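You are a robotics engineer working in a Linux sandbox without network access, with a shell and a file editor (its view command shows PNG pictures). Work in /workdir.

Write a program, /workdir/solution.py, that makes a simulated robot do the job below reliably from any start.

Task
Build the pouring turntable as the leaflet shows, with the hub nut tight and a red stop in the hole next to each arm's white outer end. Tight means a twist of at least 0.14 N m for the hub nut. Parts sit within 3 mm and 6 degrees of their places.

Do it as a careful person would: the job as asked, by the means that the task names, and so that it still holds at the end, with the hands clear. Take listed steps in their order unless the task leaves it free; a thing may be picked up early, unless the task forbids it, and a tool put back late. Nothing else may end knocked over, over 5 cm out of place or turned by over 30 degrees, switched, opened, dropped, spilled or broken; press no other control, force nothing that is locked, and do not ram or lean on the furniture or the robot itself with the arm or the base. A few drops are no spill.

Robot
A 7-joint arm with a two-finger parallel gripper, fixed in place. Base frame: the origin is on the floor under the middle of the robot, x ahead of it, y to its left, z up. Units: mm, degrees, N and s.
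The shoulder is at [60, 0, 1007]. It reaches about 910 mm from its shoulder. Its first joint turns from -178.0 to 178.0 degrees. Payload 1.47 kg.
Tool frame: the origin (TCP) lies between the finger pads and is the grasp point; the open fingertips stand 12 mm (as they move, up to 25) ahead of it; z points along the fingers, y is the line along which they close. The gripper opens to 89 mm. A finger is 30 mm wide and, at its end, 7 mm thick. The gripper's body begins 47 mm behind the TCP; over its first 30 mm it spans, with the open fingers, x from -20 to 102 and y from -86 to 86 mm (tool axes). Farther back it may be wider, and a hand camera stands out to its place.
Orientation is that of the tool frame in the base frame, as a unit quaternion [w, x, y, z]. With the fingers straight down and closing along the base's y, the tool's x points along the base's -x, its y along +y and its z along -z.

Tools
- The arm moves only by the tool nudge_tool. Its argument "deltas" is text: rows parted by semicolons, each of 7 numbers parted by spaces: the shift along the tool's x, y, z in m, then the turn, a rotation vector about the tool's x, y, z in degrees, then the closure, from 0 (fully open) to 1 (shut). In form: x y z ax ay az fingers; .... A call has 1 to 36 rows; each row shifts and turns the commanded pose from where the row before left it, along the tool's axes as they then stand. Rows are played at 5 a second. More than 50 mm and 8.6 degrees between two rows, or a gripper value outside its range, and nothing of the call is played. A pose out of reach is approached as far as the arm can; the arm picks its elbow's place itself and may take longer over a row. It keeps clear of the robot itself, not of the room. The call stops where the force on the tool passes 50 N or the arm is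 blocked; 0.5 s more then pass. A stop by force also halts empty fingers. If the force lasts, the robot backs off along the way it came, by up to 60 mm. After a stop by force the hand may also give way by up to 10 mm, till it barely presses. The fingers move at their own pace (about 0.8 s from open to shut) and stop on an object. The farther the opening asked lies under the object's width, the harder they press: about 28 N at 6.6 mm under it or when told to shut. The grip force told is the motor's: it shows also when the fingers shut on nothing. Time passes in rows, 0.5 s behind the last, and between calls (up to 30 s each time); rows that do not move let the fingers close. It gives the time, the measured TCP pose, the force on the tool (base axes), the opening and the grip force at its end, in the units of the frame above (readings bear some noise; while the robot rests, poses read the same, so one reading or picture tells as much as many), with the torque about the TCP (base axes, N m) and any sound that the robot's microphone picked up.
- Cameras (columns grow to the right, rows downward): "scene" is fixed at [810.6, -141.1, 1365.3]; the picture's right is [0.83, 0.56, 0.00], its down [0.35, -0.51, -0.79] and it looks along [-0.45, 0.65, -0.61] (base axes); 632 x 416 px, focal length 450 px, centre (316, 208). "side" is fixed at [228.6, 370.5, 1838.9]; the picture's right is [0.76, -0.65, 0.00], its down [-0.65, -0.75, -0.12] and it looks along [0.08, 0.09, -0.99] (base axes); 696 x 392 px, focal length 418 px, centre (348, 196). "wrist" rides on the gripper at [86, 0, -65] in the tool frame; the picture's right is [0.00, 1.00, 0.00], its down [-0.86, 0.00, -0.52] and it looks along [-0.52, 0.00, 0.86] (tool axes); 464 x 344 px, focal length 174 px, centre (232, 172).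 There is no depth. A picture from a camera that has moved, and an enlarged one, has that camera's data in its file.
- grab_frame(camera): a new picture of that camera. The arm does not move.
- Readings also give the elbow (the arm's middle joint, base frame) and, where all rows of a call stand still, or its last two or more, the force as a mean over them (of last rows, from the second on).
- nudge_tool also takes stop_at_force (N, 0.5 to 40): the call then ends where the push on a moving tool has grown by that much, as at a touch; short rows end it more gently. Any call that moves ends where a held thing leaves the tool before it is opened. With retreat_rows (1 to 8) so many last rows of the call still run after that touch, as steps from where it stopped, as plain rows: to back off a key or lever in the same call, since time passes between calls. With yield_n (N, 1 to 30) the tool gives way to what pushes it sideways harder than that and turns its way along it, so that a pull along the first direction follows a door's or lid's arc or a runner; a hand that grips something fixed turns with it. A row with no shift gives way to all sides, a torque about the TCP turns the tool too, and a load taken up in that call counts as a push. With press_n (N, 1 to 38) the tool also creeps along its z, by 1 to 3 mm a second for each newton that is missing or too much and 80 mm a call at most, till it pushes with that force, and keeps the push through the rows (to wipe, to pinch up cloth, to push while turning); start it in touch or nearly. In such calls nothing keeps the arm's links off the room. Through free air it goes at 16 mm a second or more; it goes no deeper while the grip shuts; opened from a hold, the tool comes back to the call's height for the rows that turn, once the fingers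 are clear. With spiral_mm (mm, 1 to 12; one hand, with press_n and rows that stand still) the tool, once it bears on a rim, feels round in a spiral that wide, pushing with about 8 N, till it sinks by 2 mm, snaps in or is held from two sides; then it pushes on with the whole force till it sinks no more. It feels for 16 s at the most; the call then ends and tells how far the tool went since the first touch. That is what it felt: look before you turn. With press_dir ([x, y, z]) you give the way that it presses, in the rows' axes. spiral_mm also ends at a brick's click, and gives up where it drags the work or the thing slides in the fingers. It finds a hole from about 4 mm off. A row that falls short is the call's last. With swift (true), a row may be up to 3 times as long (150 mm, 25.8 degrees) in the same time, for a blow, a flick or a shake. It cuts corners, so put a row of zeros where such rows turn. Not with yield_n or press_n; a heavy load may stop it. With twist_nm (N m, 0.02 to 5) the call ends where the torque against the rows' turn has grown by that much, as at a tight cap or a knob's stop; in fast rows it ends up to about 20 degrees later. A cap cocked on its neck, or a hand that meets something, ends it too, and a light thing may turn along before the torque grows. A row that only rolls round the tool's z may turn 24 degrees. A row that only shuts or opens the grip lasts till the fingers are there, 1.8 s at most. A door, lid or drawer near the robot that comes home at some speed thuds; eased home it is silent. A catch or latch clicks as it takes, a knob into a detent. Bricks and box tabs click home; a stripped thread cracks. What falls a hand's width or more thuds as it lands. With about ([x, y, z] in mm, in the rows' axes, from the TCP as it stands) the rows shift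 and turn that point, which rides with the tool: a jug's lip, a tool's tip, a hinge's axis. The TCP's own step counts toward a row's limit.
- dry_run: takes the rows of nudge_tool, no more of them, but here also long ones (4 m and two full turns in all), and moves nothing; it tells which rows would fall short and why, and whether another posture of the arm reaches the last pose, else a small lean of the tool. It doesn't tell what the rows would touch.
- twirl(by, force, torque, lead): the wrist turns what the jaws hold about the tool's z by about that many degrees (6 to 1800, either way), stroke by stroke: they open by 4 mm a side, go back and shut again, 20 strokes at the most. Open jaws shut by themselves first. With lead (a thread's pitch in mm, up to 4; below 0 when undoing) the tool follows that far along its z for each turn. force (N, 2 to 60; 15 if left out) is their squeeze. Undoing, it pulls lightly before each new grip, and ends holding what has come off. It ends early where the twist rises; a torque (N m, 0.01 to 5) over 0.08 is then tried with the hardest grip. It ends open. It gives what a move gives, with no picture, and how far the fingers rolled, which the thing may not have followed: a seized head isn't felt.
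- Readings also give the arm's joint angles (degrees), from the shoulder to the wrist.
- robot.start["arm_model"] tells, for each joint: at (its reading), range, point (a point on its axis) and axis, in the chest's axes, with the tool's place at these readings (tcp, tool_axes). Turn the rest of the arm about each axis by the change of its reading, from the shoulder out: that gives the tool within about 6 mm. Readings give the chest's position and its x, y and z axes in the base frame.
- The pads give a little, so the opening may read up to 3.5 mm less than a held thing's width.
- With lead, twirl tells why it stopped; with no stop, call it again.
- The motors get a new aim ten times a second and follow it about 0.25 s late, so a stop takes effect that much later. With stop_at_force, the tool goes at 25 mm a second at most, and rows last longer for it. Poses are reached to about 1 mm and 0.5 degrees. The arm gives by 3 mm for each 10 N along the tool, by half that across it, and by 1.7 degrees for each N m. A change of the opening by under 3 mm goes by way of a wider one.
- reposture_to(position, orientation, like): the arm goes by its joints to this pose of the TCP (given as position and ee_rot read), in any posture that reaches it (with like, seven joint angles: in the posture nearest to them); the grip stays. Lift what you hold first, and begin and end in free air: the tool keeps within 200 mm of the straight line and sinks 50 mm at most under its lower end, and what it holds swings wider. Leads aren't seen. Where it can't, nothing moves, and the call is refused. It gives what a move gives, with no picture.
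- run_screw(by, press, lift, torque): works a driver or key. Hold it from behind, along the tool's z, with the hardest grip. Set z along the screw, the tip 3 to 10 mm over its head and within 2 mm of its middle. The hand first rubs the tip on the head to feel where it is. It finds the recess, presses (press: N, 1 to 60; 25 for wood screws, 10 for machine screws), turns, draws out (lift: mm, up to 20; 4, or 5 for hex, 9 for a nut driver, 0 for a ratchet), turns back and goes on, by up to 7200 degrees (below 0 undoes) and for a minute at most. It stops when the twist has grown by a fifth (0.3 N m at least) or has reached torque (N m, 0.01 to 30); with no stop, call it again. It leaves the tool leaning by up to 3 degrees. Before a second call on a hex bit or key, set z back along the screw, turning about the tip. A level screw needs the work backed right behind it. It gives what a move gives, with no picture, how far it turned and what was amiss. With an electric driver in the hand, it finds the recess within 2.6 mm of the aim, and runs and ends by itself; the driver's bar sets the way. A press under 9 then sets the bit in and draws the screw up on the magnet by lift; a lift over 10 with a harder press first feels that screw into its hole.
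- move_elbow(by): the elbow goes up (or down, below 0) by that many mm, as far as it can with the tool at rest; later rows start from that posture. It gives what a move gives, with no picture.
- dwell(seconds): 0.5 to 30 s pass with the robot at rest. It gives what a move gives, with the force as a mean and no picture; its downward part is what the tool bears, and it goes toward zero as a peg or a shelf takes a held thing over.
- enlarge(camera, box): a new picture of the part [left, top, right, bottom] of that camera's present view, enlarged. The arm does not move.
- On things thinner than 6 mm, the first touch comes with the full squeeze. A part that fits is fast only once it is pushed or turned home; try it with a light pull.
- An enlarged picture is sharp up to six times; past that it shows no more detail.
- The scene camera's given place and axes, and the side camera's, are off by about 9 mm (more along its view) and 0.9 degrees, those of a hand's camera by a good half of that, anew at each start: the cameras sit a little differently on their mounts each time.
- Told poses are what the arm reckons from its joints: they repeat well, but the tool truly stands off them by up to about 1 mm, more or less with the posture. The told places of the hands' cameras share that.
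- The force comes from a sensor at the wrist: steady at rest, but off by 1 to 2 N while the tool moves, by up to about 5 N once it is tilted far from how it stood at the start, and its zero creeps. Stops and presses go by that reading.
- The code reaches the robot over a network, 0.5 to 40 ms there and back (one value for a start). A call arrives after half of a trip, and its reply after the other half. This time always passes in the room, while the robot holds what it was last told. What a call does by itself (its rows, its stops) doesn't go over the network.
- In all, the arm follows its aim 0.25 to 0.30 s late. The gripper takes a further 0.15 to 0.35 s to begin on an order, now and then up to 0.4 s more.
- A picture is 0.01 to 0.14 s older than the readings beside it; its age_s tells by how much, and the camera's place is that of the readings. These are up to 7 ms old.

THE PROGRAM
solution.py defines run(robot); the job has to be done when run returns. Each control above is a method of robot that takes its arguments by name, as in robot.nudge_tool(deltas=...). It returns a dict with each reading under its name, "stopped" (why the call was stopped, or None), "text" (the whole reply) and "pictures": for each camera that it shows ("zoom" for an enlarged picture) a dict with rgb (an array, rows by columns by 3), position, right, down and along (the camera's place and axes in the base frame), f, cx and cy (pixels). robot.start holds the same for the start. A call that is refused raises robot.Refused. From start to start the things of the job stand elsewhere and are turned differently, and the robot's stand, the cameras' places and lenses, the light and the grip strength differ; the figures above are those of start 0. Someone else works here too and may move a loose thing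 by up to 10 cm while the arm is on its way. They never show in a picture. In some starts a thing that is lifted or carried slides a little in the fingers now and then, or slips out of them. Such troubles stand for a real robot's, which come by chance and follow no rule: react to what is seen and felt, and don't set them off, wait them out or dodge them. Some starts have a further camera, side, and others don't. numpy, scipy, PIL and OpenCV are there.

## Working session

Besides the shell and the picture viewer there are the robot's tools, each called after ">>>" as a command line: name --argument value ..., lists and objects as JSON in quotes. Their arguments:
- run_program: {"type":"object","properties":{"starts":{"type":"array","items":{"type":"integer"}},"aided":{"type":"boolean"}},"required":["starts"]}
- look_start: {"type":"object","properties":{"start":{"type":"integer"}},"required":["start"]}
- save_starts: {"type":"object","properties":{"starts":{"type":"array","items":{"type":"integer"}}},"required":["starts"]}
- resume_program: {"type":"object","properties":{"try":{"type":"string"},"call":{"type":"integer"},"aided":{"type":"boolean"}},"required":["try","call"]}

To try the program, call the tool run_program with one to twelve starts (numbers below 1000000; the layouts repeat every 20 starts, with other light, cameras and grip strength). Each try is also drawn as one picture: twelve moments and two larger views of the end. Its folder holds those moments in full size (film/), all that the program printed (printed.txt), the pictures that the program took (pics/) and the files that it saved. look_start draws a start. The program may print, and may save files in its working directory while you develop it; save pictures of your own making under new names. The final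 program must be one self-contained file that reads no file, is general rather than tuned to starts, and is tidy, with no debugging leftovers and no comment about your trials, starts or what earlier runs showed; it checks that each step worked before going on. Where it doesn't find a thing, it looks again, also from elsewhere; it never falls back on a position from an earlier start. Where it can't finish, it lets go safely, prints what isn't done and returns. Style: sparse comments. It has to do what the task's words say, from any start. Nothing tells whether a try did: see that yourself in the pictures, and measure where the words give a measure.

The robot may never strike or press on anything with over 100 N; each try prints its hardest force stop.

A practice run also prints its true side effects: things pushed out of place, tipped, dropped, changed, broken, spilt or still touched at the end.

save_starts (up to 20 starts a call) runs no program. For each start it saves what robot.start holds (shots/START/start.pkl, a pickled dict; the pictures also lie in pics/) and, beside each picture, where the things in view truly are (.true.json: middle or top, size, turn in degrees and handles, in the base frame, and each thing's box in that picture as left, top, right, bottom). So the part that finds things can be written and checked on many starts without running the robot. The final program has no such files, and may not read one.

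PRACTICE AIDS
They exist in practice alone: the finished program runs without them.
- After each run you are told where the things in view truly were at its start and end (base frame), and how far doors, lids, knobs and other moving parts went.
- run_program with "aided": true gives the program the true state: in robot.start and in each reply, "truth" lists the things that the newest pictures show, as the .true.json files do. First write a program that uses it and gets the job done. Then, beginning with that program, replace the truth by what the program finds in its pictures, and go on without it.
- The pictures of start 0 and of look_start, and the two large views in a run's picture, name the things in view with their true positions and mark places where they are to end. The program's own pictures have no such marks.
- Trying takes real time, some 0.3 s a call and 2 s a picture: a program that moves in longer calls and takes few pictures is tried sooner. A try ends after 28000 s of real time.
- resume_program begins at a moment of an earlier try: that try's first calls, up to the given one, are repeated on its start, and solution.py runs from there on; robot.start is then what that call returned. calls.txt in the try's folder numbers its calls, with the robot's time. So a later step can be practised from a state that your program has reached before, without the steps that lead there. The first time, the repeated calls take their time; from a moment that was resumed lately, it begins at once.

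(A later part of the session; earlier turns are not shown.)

>>> run_program --starts '[2,8,16,1]' --aided true

```text
start 2: the program ran to its end; ended at 661 s after 385 calls; force stops 0; side effects: none; picture: runs/010_start2/film.png
truly, at the start (base frame, mm): ball cage middle [508.0, 313.0, 749.0], turned -46.0 degrees; steel ball middle [413.0, 108.0, 739.0], turned -41.0 degrees; steel ball middle [432.0, 397.0, 750.0], turned 81.0 degrees; steel ball middle [251.0, 374.0, 750.0], turned -136.0 degrees; steel ball middle [414.0, 227.0, 750.0], turned 153.0 degrees; steel ball middle [277.0, 246.0, 739.0], turned -149.0 degrees; steel ball middle [459.0, 197.0, 750.0], turned 17.0 degrees; turntable platter middle [139.0, 743.0, 756.0], turned -49.0 degrees; turntable arm middle [-86.0, 639.0, 748.0], turned 114.0 degrees; canvas stop middle [163.0, 511.0, 758.0], turned -9.0 degrees; turntable arm middle [16.0, 590.0, 748.0], turned -148.0 degrees; canvas stop middle [141.0, 378.0, 747.0], turned -131.0 degrees; turntable arm middle [64.0, 565.0, 748.0], turned 45.0 degrees; canvas stop middle [184.0, 366.0, 758.0], turned 79.0 degrees; turntable arm middle [105.0, 524.0, 748.0], turned 45.0 degrees; canvas stop middle [193.0, 326.0, 747.0], turned 131.0 degrees
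truly, at the end (base frame, mm): ball cage middle [318.0, 488.0, 769.0], turned -25.0 degrees; steel ball middle [373.0, 527.0, 770.0], turned -16.0 degrees; steel ball middle [1168.0, 243.0, 739.0], turned -41.0 degrees; steel ball middle [277.0, 330.0, 750.0], turned -74.0 degrees; steel ball middle [262.0, 450.0, 770.0], turned -179.0 degrees; steel ball middle [380.0, 460.0, 770.0], turned -126.0 degrees; steel ball middle [324.0, 421.0, 770.0], turned 39.0 degrees; turntable platter middle [319.0, 488.0, 795.0], turned -45.0 degrees; turntable arm middle [259.0, 428.0, 799.0], turned -133.0 degrees; canvas stop middle [229.0, 575.0, 803.0], turned -4.0 degrees; turntable arm middle [377.0, 547.0, 796.0], turned 46.0 degrees; canvas stop middle [406.0, 577.0, 804.0], turned -97.0 degrees; turntable arm middle [377.0, 430.0, 795.0], turned -46.0 degrees; canvas stop middle [405.0, 401.0, 807.0], turned 104.0 degrees; turntable arm middle [259.0, 547.0, 798.0], turned 136.0 degrees; canvas stop middle [230.0, 397.0, 795.0], turned 129.0 degrees

start 8: the program ran to its end; ended at 626 s after 346 calls; force stops 0; side effects: none; picture: runs/010_start8/film.png
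truly, at the start (base frame, mm): ball cage middle [795.0, 342.0, 749.0], turned -34.0 degrees; steel ball middle [522.0, 316.0, 750.0], turned -159.0 degrees; steel ball middle [604.0, 109.0, 739.0], turned 176.0 degrees; steel ball middle [699.0, 163.0, 750.0], turned 9.0 degrees; steel ball middle [583.0, 381.0, 750.0], turned -61.0 degrees; steel ball middle [696.0, 229.0, 750.0], turned 103.0 degrees; steel ball middle [708.0, 419.0, 750.0], turned 138.0 degrees; turntable platter middle [339.0, 743.0, 756.0], turned -45.0 degrees; turntable arm middle [104.0, 722.0, 748.0], turned 19.0 degrees; canvas stop middle [355.0, 554.0, 758.0], turned 137.0 degrees; turntable arm middle [200.0, 641.0, 748.0], turned 45.0 degrees; canvas stop middle [341.0, 501.0, 758.0], turned 60.0 degrees; turntable arm middle [241.0, 600.0, 748.0], turned 45.0 degrees; canvas stop middle [367.0, 375.0, 747.0], turned -62.0 degrees; turntable arm middle [282.0, 559.0, 748.0], turned 45.0 degrees; canvas stop middle [426.0, 369.0, 760.0], turned -45.0 degrees
truly, at the end (base frame, mm): ball cage middle [496.0, 524.0, 769.0], turned -63.0 degrees; steel ball middle [564.0, 521.0, 770.0], turned -170.0 degrees; steel ball middle [532.0, 581.0, 770.0], turned 157.0 degrees; steel ball middle [465.0, 585.0, 770.0], turned 49.0 degrees; steel ball middle [459.0, 467.0, 770.0], turned -80.0 degrees; steel ball middle [527.0, 463.0, 770.0], turned 117.0 degrees; steel ball middle [428.0, 528.0, 770.0], turned 161.0 degrees; turntable platter middle [495.0, 524.0, 795.0], turned -61.0 degrees; turntable arm middle [396.0, 481.0, 783.0], turned -149.0 degrees; canvas stop middle [580.0, 613.0, 758.0], turned -175.0 degrees; turntable arm middle [587.0, 580.0, 784.0], turned 41.0 degrees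; canvas stop middle [407.0, 614.0, 758.0], turned 93.0 degrees; turntable arm middle [535.0, 451.0, 795.0], turned -62.0 degrees; canvas stop middle [582.0, 438.0, 758.0], turned -82.0 degrees; turntable arm middle [452.0, 599.0, 800.0], turned 126.0 degrees; canvas stop middle [408.0, 440.0, 758.0], turned -39.0 degrees

start 16: the program ran to its end; ended at 668 s after 419 calls; force stops 0; side effects: none; picture: runs/010_start16/film.png
truly, at the start (base frame, mm): ball cage middle [589.0, 312.0, 749.0], turned 144.0 degrees; steel ball middle [396.0, 248.0, 750.0], turned 54.0 degrees; steel ball middle [284.0, 238.0, 739.0], turned 114.0 degrees; steel ball middle [406.0, 406.0, 750.0], turned 114.0 degrees; steel ball middle [469.0, 241.0, 750.0], turned 75.0 degrees; steel ball middle [436.0, 101.0, 750.0], turned -78.0 degrees; steel ball middle [365.0, 366.0, 750.0], turned -16.0 degrees; turntable platter middle [162.0, 707.0, 756.0], turned -45.0 degrees; turntable arm middle [-87.0, 677.0, 748.0], turned -114.0 degrees; canvas stop middle [192.0, 544.0, 758.0], turned 68.0 degrees; turntable arm middle [23.0, 606.0, 748.0], turned 45.0 degrees; canvas stop middle [124.0, 391.0, 747.0], turned 151.0 degrees; turntable arm middle [64.0, 565.0, 748.0], turned 45.0 degrees; canvas stop middle [223.0, 347.0, 758.0], turned -163.0 degrees; turntable arm middle [105.0, 524.0, 748.0], turned 45.0 degrees; canvas stop middle [291.0, 347.0, 758.0], turned -60.0 degrees
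truly, at the end (base frame, mm): ball cage middle [318.0, 489.0, 769.0], turned 159.0 degrees; steel ball middle [382.0, 465.0, 770.0], turned 69.0 degrees; steel ball middle [309.0, 556.0, 770.0], turned 125.0 degrees; steel ball middle [308.0, 460.0, 770.0], turned 89.0 degrees; steel ball middle [329.0, 422.0, 770.0], turned 83.0 degrees; steel ball middle [265.0, 447.0, 770.0], turned -29.0 degrees; steel ball middle [371.0, 532.0, 770.0], turned -11.0 degrees; turntable platter middle [318.0, 488.0, 795.0], turned -88.0 degrees; turntable arm middle [249.0, 445.0, 795.0], turned -143.0 degrees; canvas stop middle [168.0, 577.0, 749.0], turned 32.0 degrees; turntable arm middle [398.0, 561.0, 782.0], turned 49.0 degrees; canvas stop middle [414.0, 399.0, 758.0], turned 156.0 degrees; turntable arm middle [379.0, 406.0, 787.0], turned -46.0 degrees; canvas stop middle [230.0, 406.0, 758.0], turned 160.0 degrees; turntable arm middle [265.0, 558.0, 795.0], turned 145.0 degrees; canvas stop middle [423.0, 590.0, 763.0], turned -34.0 degrees

start 1: the program ran to its end; ended at 255 s after 226 calls; force stops 0; side effects: none; picture: runs/010_start1/film.png
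truly, at the start (base frame, mm): ball cage middle [735.0, 276.0, 749.0], turned 9.0 degrees; steel ball middle [542.0, 209.0, 750.0], turned -173.0 degrees; steel ball middle [416.0, 359.0, 750.0], turned -77.0 degrees; steel ball middle [539.0, 364.0, 750.0], turned 123.0 degrees; steel ball middle [522.0, 140.0, 739.0], turned 102.0 degrees; steel ball middle [594.0, 385.0, 750.0], turned 74.0 degrees; steel ball middle [619.0, 419.0, 750.0], turned -24.0 degrees; turntable platter middle [334.0, 735.0, 756.0], turned -132.0 degrees; turntable arm middle [82.0, 683.0, 748.0], turned 43.0 degrees; canvas stop middle [228.0, 422.0, 747.0], turned -54.0 degrees; turntable arm middle [242.0, 646.0, 748.0], turned -49.0 degrees; canvas stop middle [276.0, 368.0, 747.0], turned 47.0 degrees; turntable arm middle [206.0, 565.0, 748.0], turned 45.0 degrees; canvas stop middle [353.0, 342.0, 758.0], turned 130.0 degrees; turntable arm middle [247.0, 524.0, 748.0], turned 45.0 degrees; canvas stop middle [349.0, 302.0, 747.0], turned -15.0 degrees
truly, at the end (base frame, mm): ball cage middle [460.0, 488.0, 769.0], turned 5.0 degrees; steel ball middle [896.0, 27.0, 738.0], turned -125.0 degrees; steel ball middle [541.0, 428.0, 750.0], turned -86.0 degrees; steel ball middle [499.0, 433.0, 770.0], turned 175.0 degrees; steel ball middle [1604.0, -251.0, 739.0], turned 39.0 degrees; steel ball middle [425.0, 452.0, 770.0], turned -39.0 degrees; steel ball middle [619.0, 419.0, 750.0], turned -24.0 degrees; turntable platter middle [334.0, 735.0, 756.0], turned -132.0 degrees; turntable arm middle [82.0, 683.0, 748.0], turned 43.0 degrees; canvas stop middle [228.0, 422.0, 747.0], turned -54.0 degrees; turntable arm middle [242.0, 646.0, 748.0], turned -49.0 degrees;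 canvas stop middle [276.0, 368.0, 747.0], turned 47.0 degrees; turntable arm middle [206.0, 565.0, 748.0], turned 45.0 degrees; canvas stop middle [353.0, 342.0, 758.0], turned 130.0 degrees; turntable arm middle [247.0, 524.0, 748.0], turned 45.0 degrees; canvas stop middle [349.0, 302.0, 747.0], turned -15.0 degrees
Not done: the grip missed the ball
```

```bash
cd /workdir; ls; ls dev; wc -l dev/p*.py dev/spy.py
```

```text
dev
mont.py
pics
runs
shots
solution.py
start0
S.py
cal.pkl
cal0.py
e1.py
e2.py
e3.py
e4.py
geo.py
geo2.py
lib0.py
mk.sh
off.py
p0_head.py
p1_arm.py
p2_view.py
p3_fit.py
p4_parts.py
p5_scene.py
p6_job.py
prep.py
replay.py
spy.py
t.py
t2.py
t3.py
t4.py
tr.py
vis0.py
   96 dev/p0_head.py
  157 dev/p1_arm.py
  109 dev/p2_view.py
  166 dev/p3_fit.py
  246 dev/p4_parts.py
  194 dev/p5_scene.py
  289 dev/p6_job.py
   11 dev/prep.py
   60 dev/spy.py
 1328 total
```

```bash
cd /workdir/dev; cat p0_head.py p1_arm.py p2_view.py
```

```text
"""Builds the pouring turntable, guided by the wrist camera. Units: mm, degrees, N."""
from functools import cached_property
from itertools import product

import cv2
import numpy as np
from scipy.ndimage import gaussian_filter1d
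from scipy.spatial.transform import Rotation

X, Y, Z = np.eye(3)


class Trouble(Exception):
    """A step did not work out."""


def norm(v):
    return np.linalg.norm(v, axis=-1)


def unit(v):
    return v / np.maximum(norm(v), 1e-9)[..., None]


def dot(a, b):
    return (a * b).sum(-1)


def rot(degrees):
    return cv2.Rodrigues(np.radians(np.asarray(degrees, float)))[0]


def rotvec(R):
    return Rotation.from_matrix(R).as_rotvec(degrees=True)


def heading(v):
    return np.degrees(np.arctan2(v[..., 1], v[..., 0]))


def level(yaw):
    return rot(yaw * Z)[:, 0]


def wrap(angle, period=360):
    return (angle + period / 2) % period - period / 2


def between(a, b):
    return np.degrees(np.arctan2(norm(np.cross(a, b)), dot(a, b)))


def swing(a, b):
    """The shortest turn that takes direction a to b."""
    axis = np.cross(a, b)
    if norm(axis) < 1e-9:
        axis = np.cross(a, X if abs(a[0]) < 0.9 else Y)
    return rot(unit(axis) * between(a, b))


class Pose:
    """A place and an orientation, or an array of them."""

    def __init__(self, p, R=np.eye(3)):
        self.p, self.R = np.array(p, float), R

    @staticmethod
    def stack(poses):
        return Pose([pose.p for pose in poses], np.array([pose.R for pose in poses]))

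    def __getitem__(self, index):
        return Pose(self.p[index], self.R[index])

    def __matmul__(self, other):
        return Pose(self.p + dot(self.R, other.p[..., None, :]), self.R @ other.R)

    def __call__(self, points):
        return points @ self.R.swapaxes(-1, -2) + (self.p if self.p.ndim == 1 else self.p[..., None, :])

    def __add__(self, shift):
        return Pose(self.p + shift, self.R)

    @property
    def inv(self):
        back = self.R.swapaxes(-1, -2)
        return Pose(-dot(back, self.p[..., None, :]), back)

    @property
    def axis(self):
        return self.R[..., 2]


def turned_about(point, R):
    return Pose(point - R @ point, R)


# ---------------------------------------------------------------- the arm

SHOULDER = np.array([60.0, 0.0, 1007.0])
UPPER_ARM, FOREARM, FOREARM_BEND, WRIST_SIDE, WRIST_BACK = 297.7, 351.2, 12.75, 76.0, 247.0
STRETCH = 641.0
MAX_OPENING = 89.0
CAMERA = Pose([86.3, 0.0, -64.8], np.array([[0, -0.856, -0.517], [1, 0, 0], [0, -0.517, 0.856]]))


def bearing(p):
    return heading(p - SHOULDER)


def tool_turn(yaw, tilt=0.0):
    """Fingers down with the camera towards yaw, then tilted to point that way."""
    return rot(yaw * Z) @ rot(-tilt * Y) @ np.diag([1.0, -1.0, -1.0])


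def fingertip(opening):
    return np.sqrt(55 ** 2 - (opening / 2 - 9) ** 2) - 30.0


def hand_boxes(opening):
    """The hand as boxes (low corner, high corner) in the tool frame, with y mirrored."""
    w, tip = opening / 2, fingertip(opening)
    return np.array([
        [[-15.5, w, tip - 11], [15.5, w + 7, tip]],
        [[-15.5, w, tip - 38], [15.5, w + 13, tip - 11]],
        [[-19, max(0, w - 10), -47], [19, w + 18, tip - 38]],
        [[-8, w, -47], [8, w + 32, tip - 44]],
        [[-8, w, -80], [8, w + 52, tip - 58]],
        [[-30, 0, -100], [30, 54, -47]],
        [[-58, 0, -125], [-30, 20, -82]],
        [[73, 0, -104], [113, 22, -67]],
        [[-40, 0, -290], [75, 54, -100]]])


def posture(tool):
    """Shoulder-to-wrist distance and the last three joint angles, with the elbow up."""
    z, back = tool.axis, tool.p - WRIST_BACK * tool.axis - SHOULDER
    fore = unit(back)
    for _ in range(5):
        side = unit(fore - dot(fore, z)[..., None] * z)
        wrist = back - WRIST_SIDE * side
        reach, out = norm(wrist), unit(wrist * [1, 1, 0])
        bend = np.arccos(np.clip((FOREARM ** 2 + reach ** 2 - UPPER_ARM ** 2) / (2 * FOREARM * reach), -1, 1))
        pitch = (np.arcsin(wrist[..., 2] / reach) - bend - np.radians(FOREARM_BEND))[..., None]
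        fore = np.cos(pitch) * out + np.sin(pitch) * Z
    under = np.sin(pitch) * out - np.cos(pitch) * Z
    roll = np.degrees(np.arctan2(dot(z, np.cross(fore, under)), dot(z, under)))
    return reach, roll, between(fore, z), -heading((side[..., None] * tool.R).sum(-2))


def strain(tool):
    """0 for an easy pose, 1 and more for one that the arm should not be asked for."""
    reach, roll, bend, twist = posture(tool)
    return np.max([0 * reach, (reach - STRETCH + 20) / 20, (abs(roll) - 60) / 45, (30 - bend) / 15,
                   (bend - 120) / 35, (abs(twist) - 120) / 50], 0)


def pulled_in(tool):
    for _ in range(4):
        excess = posture(tool)[0] - STRETCH
        if excess > 0:
            tool = tool + -(excess + 0.5) * level(bearing(tool.p))
    return tool


class Arm:
    """Keeps the commanded pose (aim) beside the measured one (tool)."""

    def __init__(self, robot):
        self.robot, self.closure = robot, 0.0
        self.read(robot.start)
        self.aim = self.tool

    def read(self, reply):
        w, x, y, z = reply["ee_rot"]
        self.tool = Pose(reply["position"], Rotation.from_quat([x, y, z, w]).as_matrix())
        self.force = np.array(reply["contact_force"], float)
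        self.opening, self.joints = reply["opening"], reply["joint angles"]
        self.reply = reply
        return reply

    def play(self, poses, rest=0, **options):
        """Plays one row for each pose and tells why that was cut short, if it was."""
        poses = list(poses)
        poses += [poses[-1] if poses else self.aim] * rest
        while poses:
            part, poses = [self.aim] + poses[:36], poses[36:]
            rows = []
            for step in (a.inv @ b for a, b in zip(part, part[1:])):
                rows.append(" ".join("%.6f" % v for v in (*step.p / 1000, *rotvec(step.R), self.closure)))
            stopped = self.read(self.robot.nudge_tool(deltas=";".join(rows), **options))["stopped"]
            self.aim = part[-1]
            if stopped or "press_n" in options:
                self.aim = self.tool
                return stopped
        off = self.aim.inv @ self.tool
        if norm(self.force) < 6 and rest and (norm(off.p) > 1.5 or norm(rotvec(off.R)) > 0.8):
            self.aim = self.tool
        return None

    def line(self, goal, step=45.0, start=None):
        start = start or self.aim
        turn = rotvec(start.R.T @ goal.R)
        n = int(max(norm(goal.p - start.p) / step, norm(turn) / 8)) + 1
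        return [Pose(start.p + (goal.p - start.p) * t, start.R @ rot(turn * t)) for t in np.arange(1, n + 1) / n]

    def move(self, goal, step=45.0, rest=1, **options):
        return self.play(self.line(goal, step), rest, **options)

    def sweep(self, start, goal):
        """Rows from start to goal that turn the hand the way its last joint allows."""
        def parts(pose):
            yaw = heading((swing(pose.axis, -Z) @ pose.R)[:, 0])
            return rotvec(tool_turn(yaw).T @ pose.R), wrap(yaw - bearing(pose.p))

        (lean0, yaw0), (lean1, yaw1) = parts(start), parts(goal)
        yaw0 = wrap(yaw0 + self.joints[6]) - self.joints[6]
        twist = posture(goal)[3]
        yaw1 = wrap(yaw1 + twist) - twist
        for n in range(1, 80):
            poses = [start]
            for t in np.arange(1, n) / n:
                p = start.p + (goal.p - start.p) * t
                yaw = bearing(p) + yaw0 + (yaw1 - yaw0) * t
                poses.append(pulled_in(Pose(p, tool_turn(yaw) @ rot(lean0 + (lean1 - lean0) * t))))
            poses.append(goal)
            steps = [a.inv @ b for a, b in zip(poses, poses[1:])]
            if abs(yaw1 - yaw0) < 20 * n and all(norm(s.p) < 49 and norm(rotvec(s.R)) < 8.5 for s in steps):
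                return poses[1:]
        raise Trouble("no way to a pose")

    def travel(self, goal, height):
        """Up to height, across, and down to goal."""
        def raised(pose):
            return pulled_in(pose + max(0, height - pose.p[2]) * Z)

        up, over = raised(self.aim), raised(goal)
        poses = self.line(up) if norm(up.p - self.aim.p) > 0.01 else []
        poses += self.sweep(up, over)
        if norm(goal.p - over.p) > 0.01:
            poses += self.line(goal, start=over)
        stopped = self.play(poses, rest=2)
        if not stopped and (norm(self.tool.p - goal.p) > 2.5 or norm(rotvec(self.tool.R.T @ goal.R)) > 1.2):
            stopped = self.move(goal, rest=2)
        return stopped

    def set_opening(self, opening):
        self.closure = float(np.clip(1 - opening / MAX_OPENING, 0, 1))

    def grip(self, opening):
        self.set_opening(opening)
        self.play([], rest=2)


# ---------------------------------------------------------------- pictures

class Camera:
    """The wrist camera, with what has been learnt of its mount and colour cast."""

    def __init__(self, robot, arm):
        self.robot, self.arm = robot, arm
        self.mount, self.gain = Pose([0, 0, 0]), np.ones(3, np.float32)
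        first = robot.start["pictures"]["wrist"]
        self.f, self.size = first["f"], np.array(first["rgb"].shape[1::-1], float)

    def take(self, target=None, radius=0.0):
        """A picture; with a target, enlarged to so many mm round it."""
        if target is None:
            return View(self, self.robot.grab_frame(camera="wrist")["pictures"]["wrist"])
        q = (self.arm.tool @ CAMERA @ self.mount).inv(target)
        q[2] = max(q[2], 1.0)
        half = self.size / 2 * np.clip(2 * self.f * radius * norm(q) / q[2] ** 2 / self.size[1], 1 / 6, 1)
        mid = np.clip(self.size / 2 + self.f * q[:2] / q[2], half, self.size - half)
        box = [int(round(v)) for v in (*(mid - half), *(mid + half))]
        return View(self, self.robot.enlarge(camera="wrist", box=box)["pictures"]["zoom"])


class View:
    def __init__(self, camera, picture):
        self.camera, self.opening, self.aim = camera, camera.arm.opening, camera.arm.aim
        self.rgb = picture["rgb"].astype(np.float32)
        u, _, vt = np.linalg.svd(np.column_stack([picture[k] for k in ("right", "down", "along")]))
        self.told = Pose(picture["position"], u @ vt)
        self.tool = self.told @ CAMERA.inv
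        self.f, self.centre = picture["f"], np.array([picture["cx"], picture["cy"]]) - 0.5

    @property
    def pose(self):
        return self.told @ self.camera.mount

    def pixels(self, points):
        q = self.pose.inv(points)
        return self.centre + self.f * q[..., :2] / np.maximum(q[..., 2:], 1.0)

    def at_height(self, points, z):
        """Where the lines of sight through points meet the height z."""
        eye = self.pose.p
        return eye + (points - eye) * (z - eye[2]) / (points[..., 2:] - eye[2])

    def margin(self, uv):
        return np.minimum(uv, np.array(self.rgb.shape[1::-1]) - 1 - uv).min(-1)

    def sample(self, uv):
        uv = uv.astype(np.float32)
        return cv2.remap(self.rgb, uv[..., 0], uv[..., 1], cv2.INTER_LINEAR,
                         borderMode=cv2.BORDER_REPLICATE) * self.camera.gain

    def command(self, tool):
        """What to ask of the arm so that the tool, as this picture reckons it, comes to a pose."""
        return Pose(self.aim.p + tool.p - self.tool.p, tool.R @ self.tool.R.T @ self.aim.R)

    def shows(self, points, front=()):
        """Which points lie in the picture, and neither behind a finger nor behind a part in front."""
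        eye, ends, uv = self.tool.inv(self.pose.p), self.tool.inv(points), self.pixels(points)
        seen = self.margin(uv) > 3
        for part in front:
            hull = cv2.convexHull(self.pixels(part.body).astype(np.float32))[:, 0]
            side = unit(np.roll(hull, -1, 0) - hull)
            seen &= ((uv[:, None] - hull) * side[:, ::-1] * [1, -1]).sum(2).max(1) > 4
        for side in ([1, 1, 1], [1, -1, 1]):
            for low, high in hand_boxes(self.opening)[:6]:
                t = (np.array([low - [1, 0.3, 1], high + 1])[:, None] - eye * side) / ((ends - eye) * side + 1e-9)
                seen &= t.min(0).max(1) > np.minimum(t.max(0).min(1), 1)
        return seen


def grid(frame, low, high, cell):
    """Points in the xy plane of a frame; x grows along the rows."""
    y, x = np.mgrid[low[1]:high[1]:cell, low[0]:high[0]:cell]
    return frame(np.stack([x, y, 0 * x], -1))


def colours_at(views, points):
    """Colours on a grid, blended from pictures that were taken from one place, and where they are known."""
    colours, weights = 0, 1e-6
    for view in views:
        uv = view.pixels(points)
        weight = view.margin(uv).clip(0, 30)[..., None] * view.f ** 3 / 1e6
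        colours, weights = colours + weight * view.sample(uv), weights + weight
    return (colours / weights).astype(np.float32), weights[..., 0] > 0.01


def hue_mask(colours, hue, spread, pale, deep):
    h, s, v = np.moveaxis(cv2.cvtColor(colours, cv2.COLOR_RGB2HSV), -1, 0)
    return (np.clip(2 - abs(wrap(h - hue)) / spread * 1.3, 0, 1) * np.clip(np.minimum(s - pale, deep - s) / 0.08, 0, 1)
            * (v > 18)).astype(np.float32)


def ring_mean(image, inner, outer, cell):
    n = int(outer / cell)
    r = np.hypot(*np.mgrid[-n:n + 1, -n:n + 1]) * cell
    kernel = ((r >= inner) & (r <= outer)).astype(np.float32)
    return cv2.filter2D(image, -1, kernel / kernel.sum())


def peaks(score, least, apart, most):
    score, found = score.astype(np.float32), []
    while score.max() > least and len(found) < most:
        found.append(np.unravel_index(score.argmax(), score.shape))
        cv2.circle(score, (int(found[-1][1]), int(found[-1][0])), int(apart), -9, -1)
    return found
```

```bash
cd /workdir/dev; cat p3_fit.py p4_parts.py
```

```text
# ---------------------------------------------------------------- outlines and their fit
# An outline is rows of (point, tangent, tone). The tone is the colour step that is expected from
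# the tangent's right to its left; zeros take any edge.

BLUR = 0.3  # pixels by which a whole outline may seem too wide
ANY, BRIGHT = np.zeros(3), unit(np.ones(3))
RED, YELLOW = unit(np.array([2.0, -1, -1])), unit(np.array([1.0, 0.3, -1.3]))


def circle(centre, radius, n, tone=ANY):
    a = np.arange(n) * 2 * np.pi / n
    out = np.column_stack([np.cos(a), np.sin(a), 0 * a])
    return np.hstack([centre + radius * out, np.cross(Z, out), np.tile(tone, (n, 1))])


def segment(a, b, n, tone=ANY):
    a, b = np.array(a, float), np.array(b, float)
    t = (np.arange(n)[:, None] + 0.5) / n
    return np.hstack([a + t * (b - a), np.tile([*unit(b - a), *tone], (n, 1))])


def moved(outline, pose):
    return np.hstack([pose(outline[:, :3]), outline[:, 3:6] @ pose.R.T, outline[:, 6:]])


def silhouette(profile, eye, tone):
    """The outer contour of a turned body; profile is (radius, z) from bottom to top."""
    radii, heights = np.array(profile, float).T
    corners = np.array([(0, heights[0]), *profile, (0, heights[-1])], float)
    normals = unit(np.diff(corners, axis=0)[:, ::-1] * [1, -1])
    rows = []
    for k, (r, z) in enumerate(profile):
        ring = circle(z * Z, r, int(min(12 + 4 * r, 120)), tone)
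        out, sight = np.cross(ring[:, 3:6], Z), eye - ring[:, :3]
        below, above = (((n[0] * out + n[1] * Z) * sight).sum(1) > 0 for n in normals[k:k + 2])
        ring[below, 3:6] *= -1
        rows.append(ring[below != above])
        nr, nz = normals[k + 1]
        cos = (r - nz * (eye[2] - z) / nr) / (np.hypot(*eye[:2]) + 1e-6) if nr > 0.1 else 2
        if abs(cos) < 1:
            for sign in (1, -1):
                out = level(heading(eye) + sign * np.degrees(np.arccos(cos)))
                a, b = (c[0] * out + c[1] * Z for c in corners[k + 1:k + 3][::sign])
                rows.append(segment(a, b, int(norm(np.cross(b - a, unit(eye - a))) / 1.2) + 1, tone))
    rows = np.vstack(rows)
    if len(profile) < 3:
        return rows
    ray = rows[:, None, :3] + np.arange(-36, 37, 1.5)[:, None] * unit(eye - rows[:, :3])[:, None]
    body = np.interp(ray[..., 2], heights + 1e-3 * np.arange(len(radii)), radii, left=0, right=0)
    return rows[(np.hypot(ray[..., 0], ray[..., 1]) > body - 0.2).all(1)]


def box_edges(low, high, eye, tone):
    """The edges of a box that face the eye; tone is that of its outer contour."""
    ends, rows = np.array([low, high], float), []
    for k in range(3):
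        i, j = (k + 1) % 3, (k + 2) % 3
        for m, n in np.ndindex(2, 2):
            a, b = ends.copy()
            a[i], a[j] = b[i], b[j] = ends[m, i], ends[n, j]
            faces = [(eye[i] - a[i]) * (m - 0.5) > 0, (eye[j] - a[j]) * (n - 0.5) > 0]
            if np.cross(b - a, ends.mean(0) - a) @ (eye - a) < 0:
                a, b = b, a
            if any(faces):
                rows.append(segment(a, b, int(norm(b - a) / 3), ANY if all(faces) else tone))
    return np.vstack(rows)


def edge_steps(view, outline, span):
    """The strength of the edge across each outline point, at offsets of up to span pixels."""
    uv = view.pixels(outline[:, :3])
    along = unit(view.pixels(outline[:, :3] + 0.1 * outline[:, 3:6]) - uv)
    across = along[:, ::-1] * [1, -1]
    offsets = np.arange(-round(span) - 2, round(span) + 2.1, 0.5)
    strip = uv[:, None] + offsets[:, None] * across[:, None]
    colours = sum(view.sample(strip + k * along[:, None]) for k in (-1.5, 0, 1.5)) / 3
    step = 2 * gaussian_filter1d(colours, 1.5, axis=1, order=1)
    tone = outline[:, None, 6:]
    return uv, across, offsets, np.where(tone.any(2), (step * tone).sum(2), np.linalg.norm(step, axis=2))


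def find_edges(view, outline, span):
    """For each outline point the nearby edge: its pixel, its normal and a weight."""
    uv, across, offsets, step = edge_steps(view, outline, span)
    peak = (step >= np.roll(step, 1, 1)) & (step >= np.roll(step, -1, 1)) & (abs(offsets) <= span)
    k = np.argmax(peak * np.sqrt(step.clip(0)) * np.exp(-0.5 * (offsets / span) ** 2), 1).clip(1, len(offsets) - 2)
    a, b, c = (step[np.arange(len(k)), k + d] for d in (-1, 0, 1))
    offset = offsets[k] + (0.25 * (a - c) / np.minimum(a - 2 * b + c, -1e-6)).clip(-0.5, 0.5)
    weight = peak[np.arange(len(k)), k] * np.clip((b - 1.2) / 3, 0, 1)
    return uv + offset[:, None] * across, across, weight


def solve(misfit, x, weight, scale, slack):
    """Robust least squares with a Gaussian prior; edge errors count as partly shared."""
    r, stiffness = misfit(x), 1 / np.square(slack)
    J = np.column_stack([(misfit(x + d) - r) / 0.01 for d in 0.01 * np.eye(len(x))])
    step = np.zeros(len(x))
    for _ in range(5):
        w = weight / (1 + ((r + J @ step) / scale) ** 2)
        w *= 300 / max(w.sum(), 30) / max(1.0, scale)
        step = -np.linalg.solve((J.T * w) @ J + np.diag(stiffness), (J.T * w) @ r + stiffness * x)
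    return x + step


def fit(kind, guess, views, slack, axes=np.eye(3), spans=(4, 2.5, 1.5, 0.8, 0.5), front=()):
    """The pose near guess that matches the pictures, and the share of the outline that does.

    slack is how far the guess may be off, along and then about the axes; parts in front hide it."""
    pivot = guess(kind.middle)

    def pose_at(x):
        R = rot(axes @ x[3:6]) @ guess.R
        return Pose(pivot + axes @ x[:3] - R @ kind.middle, R)

    x, share = np.zeros(7), 0.0
    for span in spans:
        pose, found = pose_at(x), []
        for view in views:
            outline = kind.outline(pose.inv(view.pose.p))
            outline = outline[view.shows(pose(outline[:, :3]), front)]
            pixels = max(2.0, span * view.f / max(norm(view.pose.p - pivot), 50))
            if len(outline) > 8:
                found.append((view, outline[:, :3], *find_edges(view, moved(outline, pose), pixels)))
        if not found:
            return guess, 0.0

        def misfit(x):
            at = pose_at(x)
            return np.concatenate([((v.pixels(at(p)) - uv) * n).sum(1) for v, p, uv, n, _ in found]) + x[6]

        weight = np.concatenate([f[-1] for f in found])
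        x = solve(misfit, x, weight, pixels / 4, (*slack, BLUR))
        share = float((weight * (abs(misfit(x)) < max(0.7, pixels / 2.5))).sum() / max(len(weight), 40))
    return pose_at(x), share


def finger_edges(opening):
    w, tip = opening / 2, fingertip(opening)
    lines = [((13.3, w + 2, tip), (13.3, w + 5.5, tip), 8), ((-11, w, tip - 1.5), (11, w, tip - 1.5), 25),
             ((-14.4, w, tip - 28), (-14.4, w, tip - 5), 25), ((15, w + 7.25, tip - 1), (15, w + 7.25, tip - 8), 12)]
    left = [segment(b, a, n, -BRIGHT) for a, b, n in lines]
    return np.vstack(left + [segment(a * (1 - 2 * Y), b * (1 - 2 * Y), n, -BRIGHT) for a, b, n in lines])


def calibrate(camera, base_views, finger_views, base):
    """Finds the camera's true mount, and the base, from views of the base's plate and of the fingers."""
    def place(x):
        camera.mount = Pose(x[3:6], rot(x[6:]))
        return ([circle(base + x[:3], PLATE_RADIUS, 120, BRIGHT)] * len(base_views)
                + [moved(finger_edges(view.opening), view.tool) for view in finger_views])

    x = np.zeros(9)
    for k, span in enumerate((16, 10, 6, 4, 4, 3, 3)):
        views = base_views + finger_views * (k > 3)
        found = [find_edges(view, outline, span) for view, outline in zip(views, place(x))]
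        weight = np.concatenate([f[2] * (view.shows(outline[:, :3]) if view in base_views else 1)
                                 for view, outline, f in zip(views, place(x), found)])

        def misfit(x):
            return np.concatenate([((view.pixels(outline[:, :3]) - uv) * n).sum(1)
                                   for view, outline, (uv, n, _) in zip(views, place(x), found)])

        x = solve(misfit, x, weight, span / 4, [50, 50, 50, 8, 8, 8, 1, 1, 1])
    return base + x[:3], float((weight * (abs(misfit(x)) < 1.5)).sum() / max(weight.sum(), 80 * len(base_views)))


# ---------------------------------------------------------------- the parts
# A part's origin is the middle of its underside. Heights on the spindle count from the base's plate.

PLATE_RADIUS, PLATE_HEIGHT, SPINDLE_TOP = 84.0, 20.0, 60.0
BOARD_LOW, BOARD_HIGH, BOARD_THICKNESS = np.array([-439.5, -189.7]), np.array([439.5, 149.8]), 11.0
CELL, RELEASE = 1.5, 7.0


def turned(profile, gap=3.5):
    """Points on a turned body whose profile is (radius, z) from bottom to top."""
    corners, rings = np.array([*profile, (0, profile[-1][1])], float), []
    for a, b in zip(corners, corners[1:]):
        for r, z in np.linspace(a, b, int(norm(b - a) / gap) + 1, endpoint=False):
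            rings.append(circle(z * Z, r, int(2 * np.pi * r / gap) + 3)[:, :3])
    return np.vstack(rings)


def block(low, high, gap=3.5, top=True):
    """Points on the sides and the top of a box."""
    axes = [np.linspace(a, b, int((b - a) / gap) + 2) for a, b in zip(low, high)]
    points = np.stack(np.meshgrid(*axes), -1).reshape(-1, 3)
    return points[(points == high)[:, :2 + top].any(1) | (points == low)[:, :2].any(1)]


class Kind:
    """How a part looks, how the pads may lie on its patch (x, z), and how it goes home."""
    turns, least_score, least_share, slack = (0,), 0.5, 0.45, (6, 6, 0.05, 1, 1, 5)
    tilts, shifts, leans, bite = (0, 10, 20, 30, 40), (0, -5, -10), (0,), 2
    rolls = seat_rolls = range(0, 360, 10)
    round, rises = False, (0,)

    def mask(self, colours):
        return hue_mask(colours, *self.hue)

    def scores(self, colours):
        """How well the part, at each of its turns, matches a view from above."""
        mask, n = self.mask(colours), int(self.radius / CELL) + 6
        y, x = np.mgrid[-n:n + 1, -n:n + 1] * CELL
        if mask.max() < 0.5:
            return 0 * mask[None]
        scores = []
        for turn in self.turns:
            inside = self.covers(*np.moveaxis(np.stack([x, y, x], -1) @ rot(turn * Z), -1, 0)[:2]).astype(np.uint8)
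            near, far = (cv2.dilate(inside, np.ones((3, 3), np.uint8), iterations=k) for k in (2, 4))
            kernel = inside / inside.sum() - 0.7 * (far - near) / (far - near).sum()
            scores.append(cv2.filter2D(mask, -1, kernel))
        return np.array(scores)

    def covers(self, x, y):
        return np.hypot(x, y) < self.radius

    def guesses(self, pose, views):
        return [pose]

    @cached_property
    def grip(self):
        return np.mean(self.patch, 0)[1] * Z

    @cached_property
    def holds(self):
        """Poses of the tool on the part, before any roll, and their costs."""
        patch, tip = np.array([(x, 0, z) for x, z in self.patch]), fingertip(self.width)
        choices = np.array(list(product(self.tilts, self.shifts, (0, 1.5, 3, 4.5, 6, 7.5, 9, 12))))
        tools = Pose.stack([Pose(self.grip, tool_turn(0, tilt)) @ Pose([-shift, 0, depth - tip])
                            for tilt, shift, depth in choices])
        q = tools.inv(patch)
        cover = (np.minimum(15 - abs(q[..., 0]), tip - q[..., 2]) / self.bite).clip(0, 1).sum(1)
        cover /= cover.max()
        return tools[cover > 0.25], (2.5 * (1 - cover) ** 2 + 0.006 * abs(choices[:, 1]))[cover > 0.25]

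    def turned_by(self, rolls):
        return Pose.stack([turned_about(self.grip, rot(roll * Z) @ rot(-lean * Y)) for roll in rolls for lean in self.leans])


class Cage(Kind):
    name, count, hue, turns = "cage", 1, (186, 25, 0.25, 2), range(0, 60, 5)
    radius, seen_at, middle, width, entry, push = 82, 8, 11 * Z, 32, 60, 6
    rings = [68 * level(a) for a in range(0, 360, 60)]
    patch = [(0, z) for z in np.arange(6, 16.1, 1)]
    body = np.vstack([turned([(16, 0), (16, 16)])] + [turned([(13.4, 0), (13.4, 11)]) + c for c in rings]
                     + [block((16, -4, 5), (55, 4, 5.5)) @ rot(a * Z) for a in range(0, 360, 60)])

    def covers(self, x, y):
        a = np.radians(wrap(np.degrees(np.arctan2(y, x)), 60))
        x, y = np.hypot(x, y) * [np.cos(a), np.sin(a)]
        return (np.hypot(x, y) < 16) | ((abs(y) < 4) & (x < 56)) | (abs(np.hypot(x - 68, y) - 11.5) < 3)

    def outline(self, eye):
        rows = [circle(16 * Z, 6.4, 30, -BRIGHT), circle(16 * Z, 16, 40)]
        for c in self.rings:
            rows += [moved(silhouette([(13.4, 0), (13.4, 11)], eye - c, -RED)[::2], Pose(c)), circle(c + 11 * Z, 10.1, 20)]
        return np.vstack(rows)


class Ball(Kind):
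    name, count, least_share, round = "ball", 6, 0.3, True
    radius, seen_at, middle, width, entry, push = 9.5, 9.5, 9.5 * Z, 19, 6, 0
    tilts, shifts, leans, bite, rises = (0,), (0, -4, 4, -7, 7, -9, 9), range(-24, 25, 8), 7, (0, 3, 6)
    patch = [(0, 9.5)]
    slack = (4, 4, 0.05, 0.01, 0.01, 0.01)
    body = turned([(9.5 * np.sin(a), 9.5 - 9.5 * np.cos(a)) for a in np.linspace(0.1, 3, 9)])

    def scores(self, colours):
        """A ball is grey, with a glint that outshines its rim all round."""
        light = cv2.GaussianBlur(np.log(colours.mean(2) + 15), (0, 0), 1.1)
        rim = np.max([np.roll(light, np.round(4.7 * level(a)[:2]).astype(int), (0, 1)) for a in range(0, 360, 30)], 0)
        tinted = ring_mean(hue_mask(colours, 0, 999, 0.2, 2), 0, 7, CELL)
        return (0.2 + 2 * (light - rim) - tinted)[None]

    def outline(self, eye):
        sight = eye - self.middle
        sine = self.radius / norm(sight)
        rim = circle(self.radius * sine * Z, self.radius * np.sqrt(1 - sine ** 2), 48)
        return moved(rim, Pose(self.middle, swing(Z, unit(sight))))


class Platter(Kind):
    name, count, hue = "platter", 1, (39, 9, 0.18, 0.6)
    radius, seen_at, middle, width, entry, push = 95, 6, 8 * Z, 32, 41, 6
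    seat_rolls = range(0, 360, 90)
    pins = [r * level(a) for a in range(0, 360, 90) for r in (44, 74)]
    patch = [(0, z) for z in np.arange(10, 30.1, 2)]
    body = np.vstack([turned([(95, 0), (95, 8)], 6), turned([(16, 8), (16, 30)])]
                     + [turned([(3, 8), (3, 19)]) + c for c in pins])

    def outline(self, eye):
        pins = [moved(silhouette([(3, 8), (3, 17.5)], eye - c, -YELLOW), Pose(c)) for c in self.pins]
        return np.vstack([silhouette([(95, 0), (95, 8)], eye, YELLOW), circle(30 * Z, 6.35, 30, -BRIGHT),
                          circle(30 * Z, 16, 40), *pins])

    def guesses(self, pose, views):
        pose = fit(self, pose, views, (6, 6, 0.05, 0.1, 0.1, 0.01), spans=(6, 3, 1.5))[0]
        turns = np.arange(0, 90, 1.0)
        posts = np.array([[rot(turn * Z) @ (c + z * Z) for c in self.pins for z in (10, 14, 18)] for turn in turns])
        wood = sum(self.mask(view.sample(view.pixels(pose(posts)))).mean(1) for view in views)
        dark = sum(np.log(view.sample(view.pixels(pose(posts))) + 10).mean((1, 2)) for view in views)
        return [pose @ Pose([0, 0, 0], rot(turns[gaussian_filter1d(wood + dark, 1, mode="wrap").argmin()] * Z))]


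class Nut(Kind):
    name, count, hue, round = "hub nut", 1, (42, 14, 0.42, 2), True
    tilts, shifts = (0,), (0,)
    radius, seen_at, middle, width, entry, push = 14.5, 15, 11.3 * Z, 30, 4, 6
    patch = [(0, z) for z in np.arange(5.3, 17.4, 1)]
    slack = (6, 6, 5, 10, 10, 0.01)
    body = turned([(9, 0), (9, 5), (15, 5.3), (15, 17.3)])

    def outline(self, eye):
        return np.vstack([silhouette([(14.5, 5.3), (14.5, 17.3)], eye, YELLOW), circle(17.3 * Z, 14.5, 50),
                          circle(17.3 * Z, 4.2, 40)])


class Beam(Kind):
    """One of the turntable's arms; x points to its white end."""
    name, count, hue, turns = "arm", 4, (21, 9, 0.24, 0.66), range(0, 180, 6)
    rolls, seat_rolls = (0, 180), (0,)
    tilts, shifts = (0, 8, 16, 24, 32, -8, -16), (0, -10, 10, -25, 25, -45, 45)
    radius, seen_at, middle, width, entry, push = 54, 10, 7 * Z, 24, 11, 15
    holes = [(-39, 3.3), (-9, 3.3), (17, 4.3), (40, 4.3)]
    patch = [(x, z) for x in np.arange(-50, 51, 4) for z in (1, 4, 7, 10, 13)]
    grip = np.array([-18.0, 0, 7])
    slack = (6, 6, 4, 3, 5, 5)
    body = block((-52, -12, 0), (52, 12, 14))

    def covers(self, x, y):
        return (abs(x) < 49) & (abs(y) < 12)

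    def outline(self, eye):
        edges = box_edges((-52, -12, 0), (52, 12, 14), eye, ANY)
        return np.vstack([edges, segment((46.5, 12, 14), (46.5, -12, 14), 16, BRIGHT)]
                         + [circle(np.array([x, 0, 14]), r, 20, -BRIGHT) for x, r in self.holes])

    def guesses(self, pose, views):
        return [pose @ Pose([3, 0, 0]), pose @ Pose([-3, 0, 0], rot(180 * Z))]


class Stop(Kind):
    name, count, hue, round = "stop", 4, (1, 11, 0.45, 2), True
    tilts, shifts = range(-60, 61, 10), (0, -5, 5, -10, 10)
    radius, seen_at, middle, width, entry, push = 8, 18, 23 * Z, 16, 12, 15
    profile = [(2.5, 0), (4, 2.5), (4, 12), (8, 12), (8, 32.5), (6.5, 34)]
    patch = [(0, z) for z in np.arange(12, 32.1, 2)]
    slack = (4, 4, 4, 12, 12, 12)
    body = turned(profile, 2.5)

    def outline(self, eye):
        top = circle(34 * Z, 6.5, 20)
        return np.vstack([silhouette(self.profile, eye, RED), top[:20 * int(eye[2] > 60)]])

    def guesses(self, pose, views):
        """The best matches of a standing, a leaning and a lying stop."""
        pin, head = turned([(2, 1), (2, 10)], 2.5), turned([(6.5, 13), (6.5, 33)], 4.5)
        best = []
        for tilt, height in ((0, 23.5), (50, 18), (90, 8)):
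            middle = views[0].at_height(pose(self.seen_at * Z), pose.p[2] + height)
            turns = [rot(yaw * Z) @ rot(tilt * Y) for yaw in range(0, 360 if tilt else 1, 15)]
            poses = [Pose(middle - R @ self.middle, R) for R in turns]
            red = sum(self.mask(view.sample(view.pixels(np.array([p(points) for p in poses])))).mean(1)
                      for view in views for points in (pin, head, head))
            best += [poses[k] for k in np.argsort(-red)[:2]]
        return best


class Holder(Kind):
    name, count, hue, turns, least_score = "holder", 4, (37, 9, 0.18, 0.55), range(0, 90, 15), 0.65
    radius, seen_at, middle = 19, 12, 7 * Z
    slack = (6, 6, 0.5, 0.1, 0.1, 5)
    body = block((-13, -13, 0), (13, 13, 14))

    def covers(self, x, y):
        return (np.maximum(abs(x), abs(y)) < 13) & (np.hypot(x, y) > 8)

    def outline(self, eye):
        return box_edges((-13, -13, 0), (13, 13, 14), eye, YELLOW)


CAGE, BALL, PLATTER, NUT, BEAM, STOP, HOLDER = KINDS = Cage(), Ball(), Platter(), Nut(), Beam(), Stop(), Holder()


class Part:
    def __init__(self, kind, pose, share=1.0):
        if kind.round:
            pose = Pose(pose.p, swing(Z, pose.axis) @ rot(heading(pose.axis) * Z))
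        self.kind, self.pose, self.share = kind, pose, share

    @property
    def middle(self):
        return self.pose(self.kind.middle)

    @property
    def body(self):
        return self.pose(self.kind.body)


class Board(Kind):
    """The board under the base; its frame has the origin below the spindle and y towards the leaflet."""
    middle = 0 * Z

    def outline(self, eye):
        edges = box_edges((*BOARD_LOW, -BOARD_THICKNESS), (*BOARD_HIGH, 0), eye, -BRIGHT)
        return edges[edges[:, 6:].any(1)][::2]


BOARD = Board()
```

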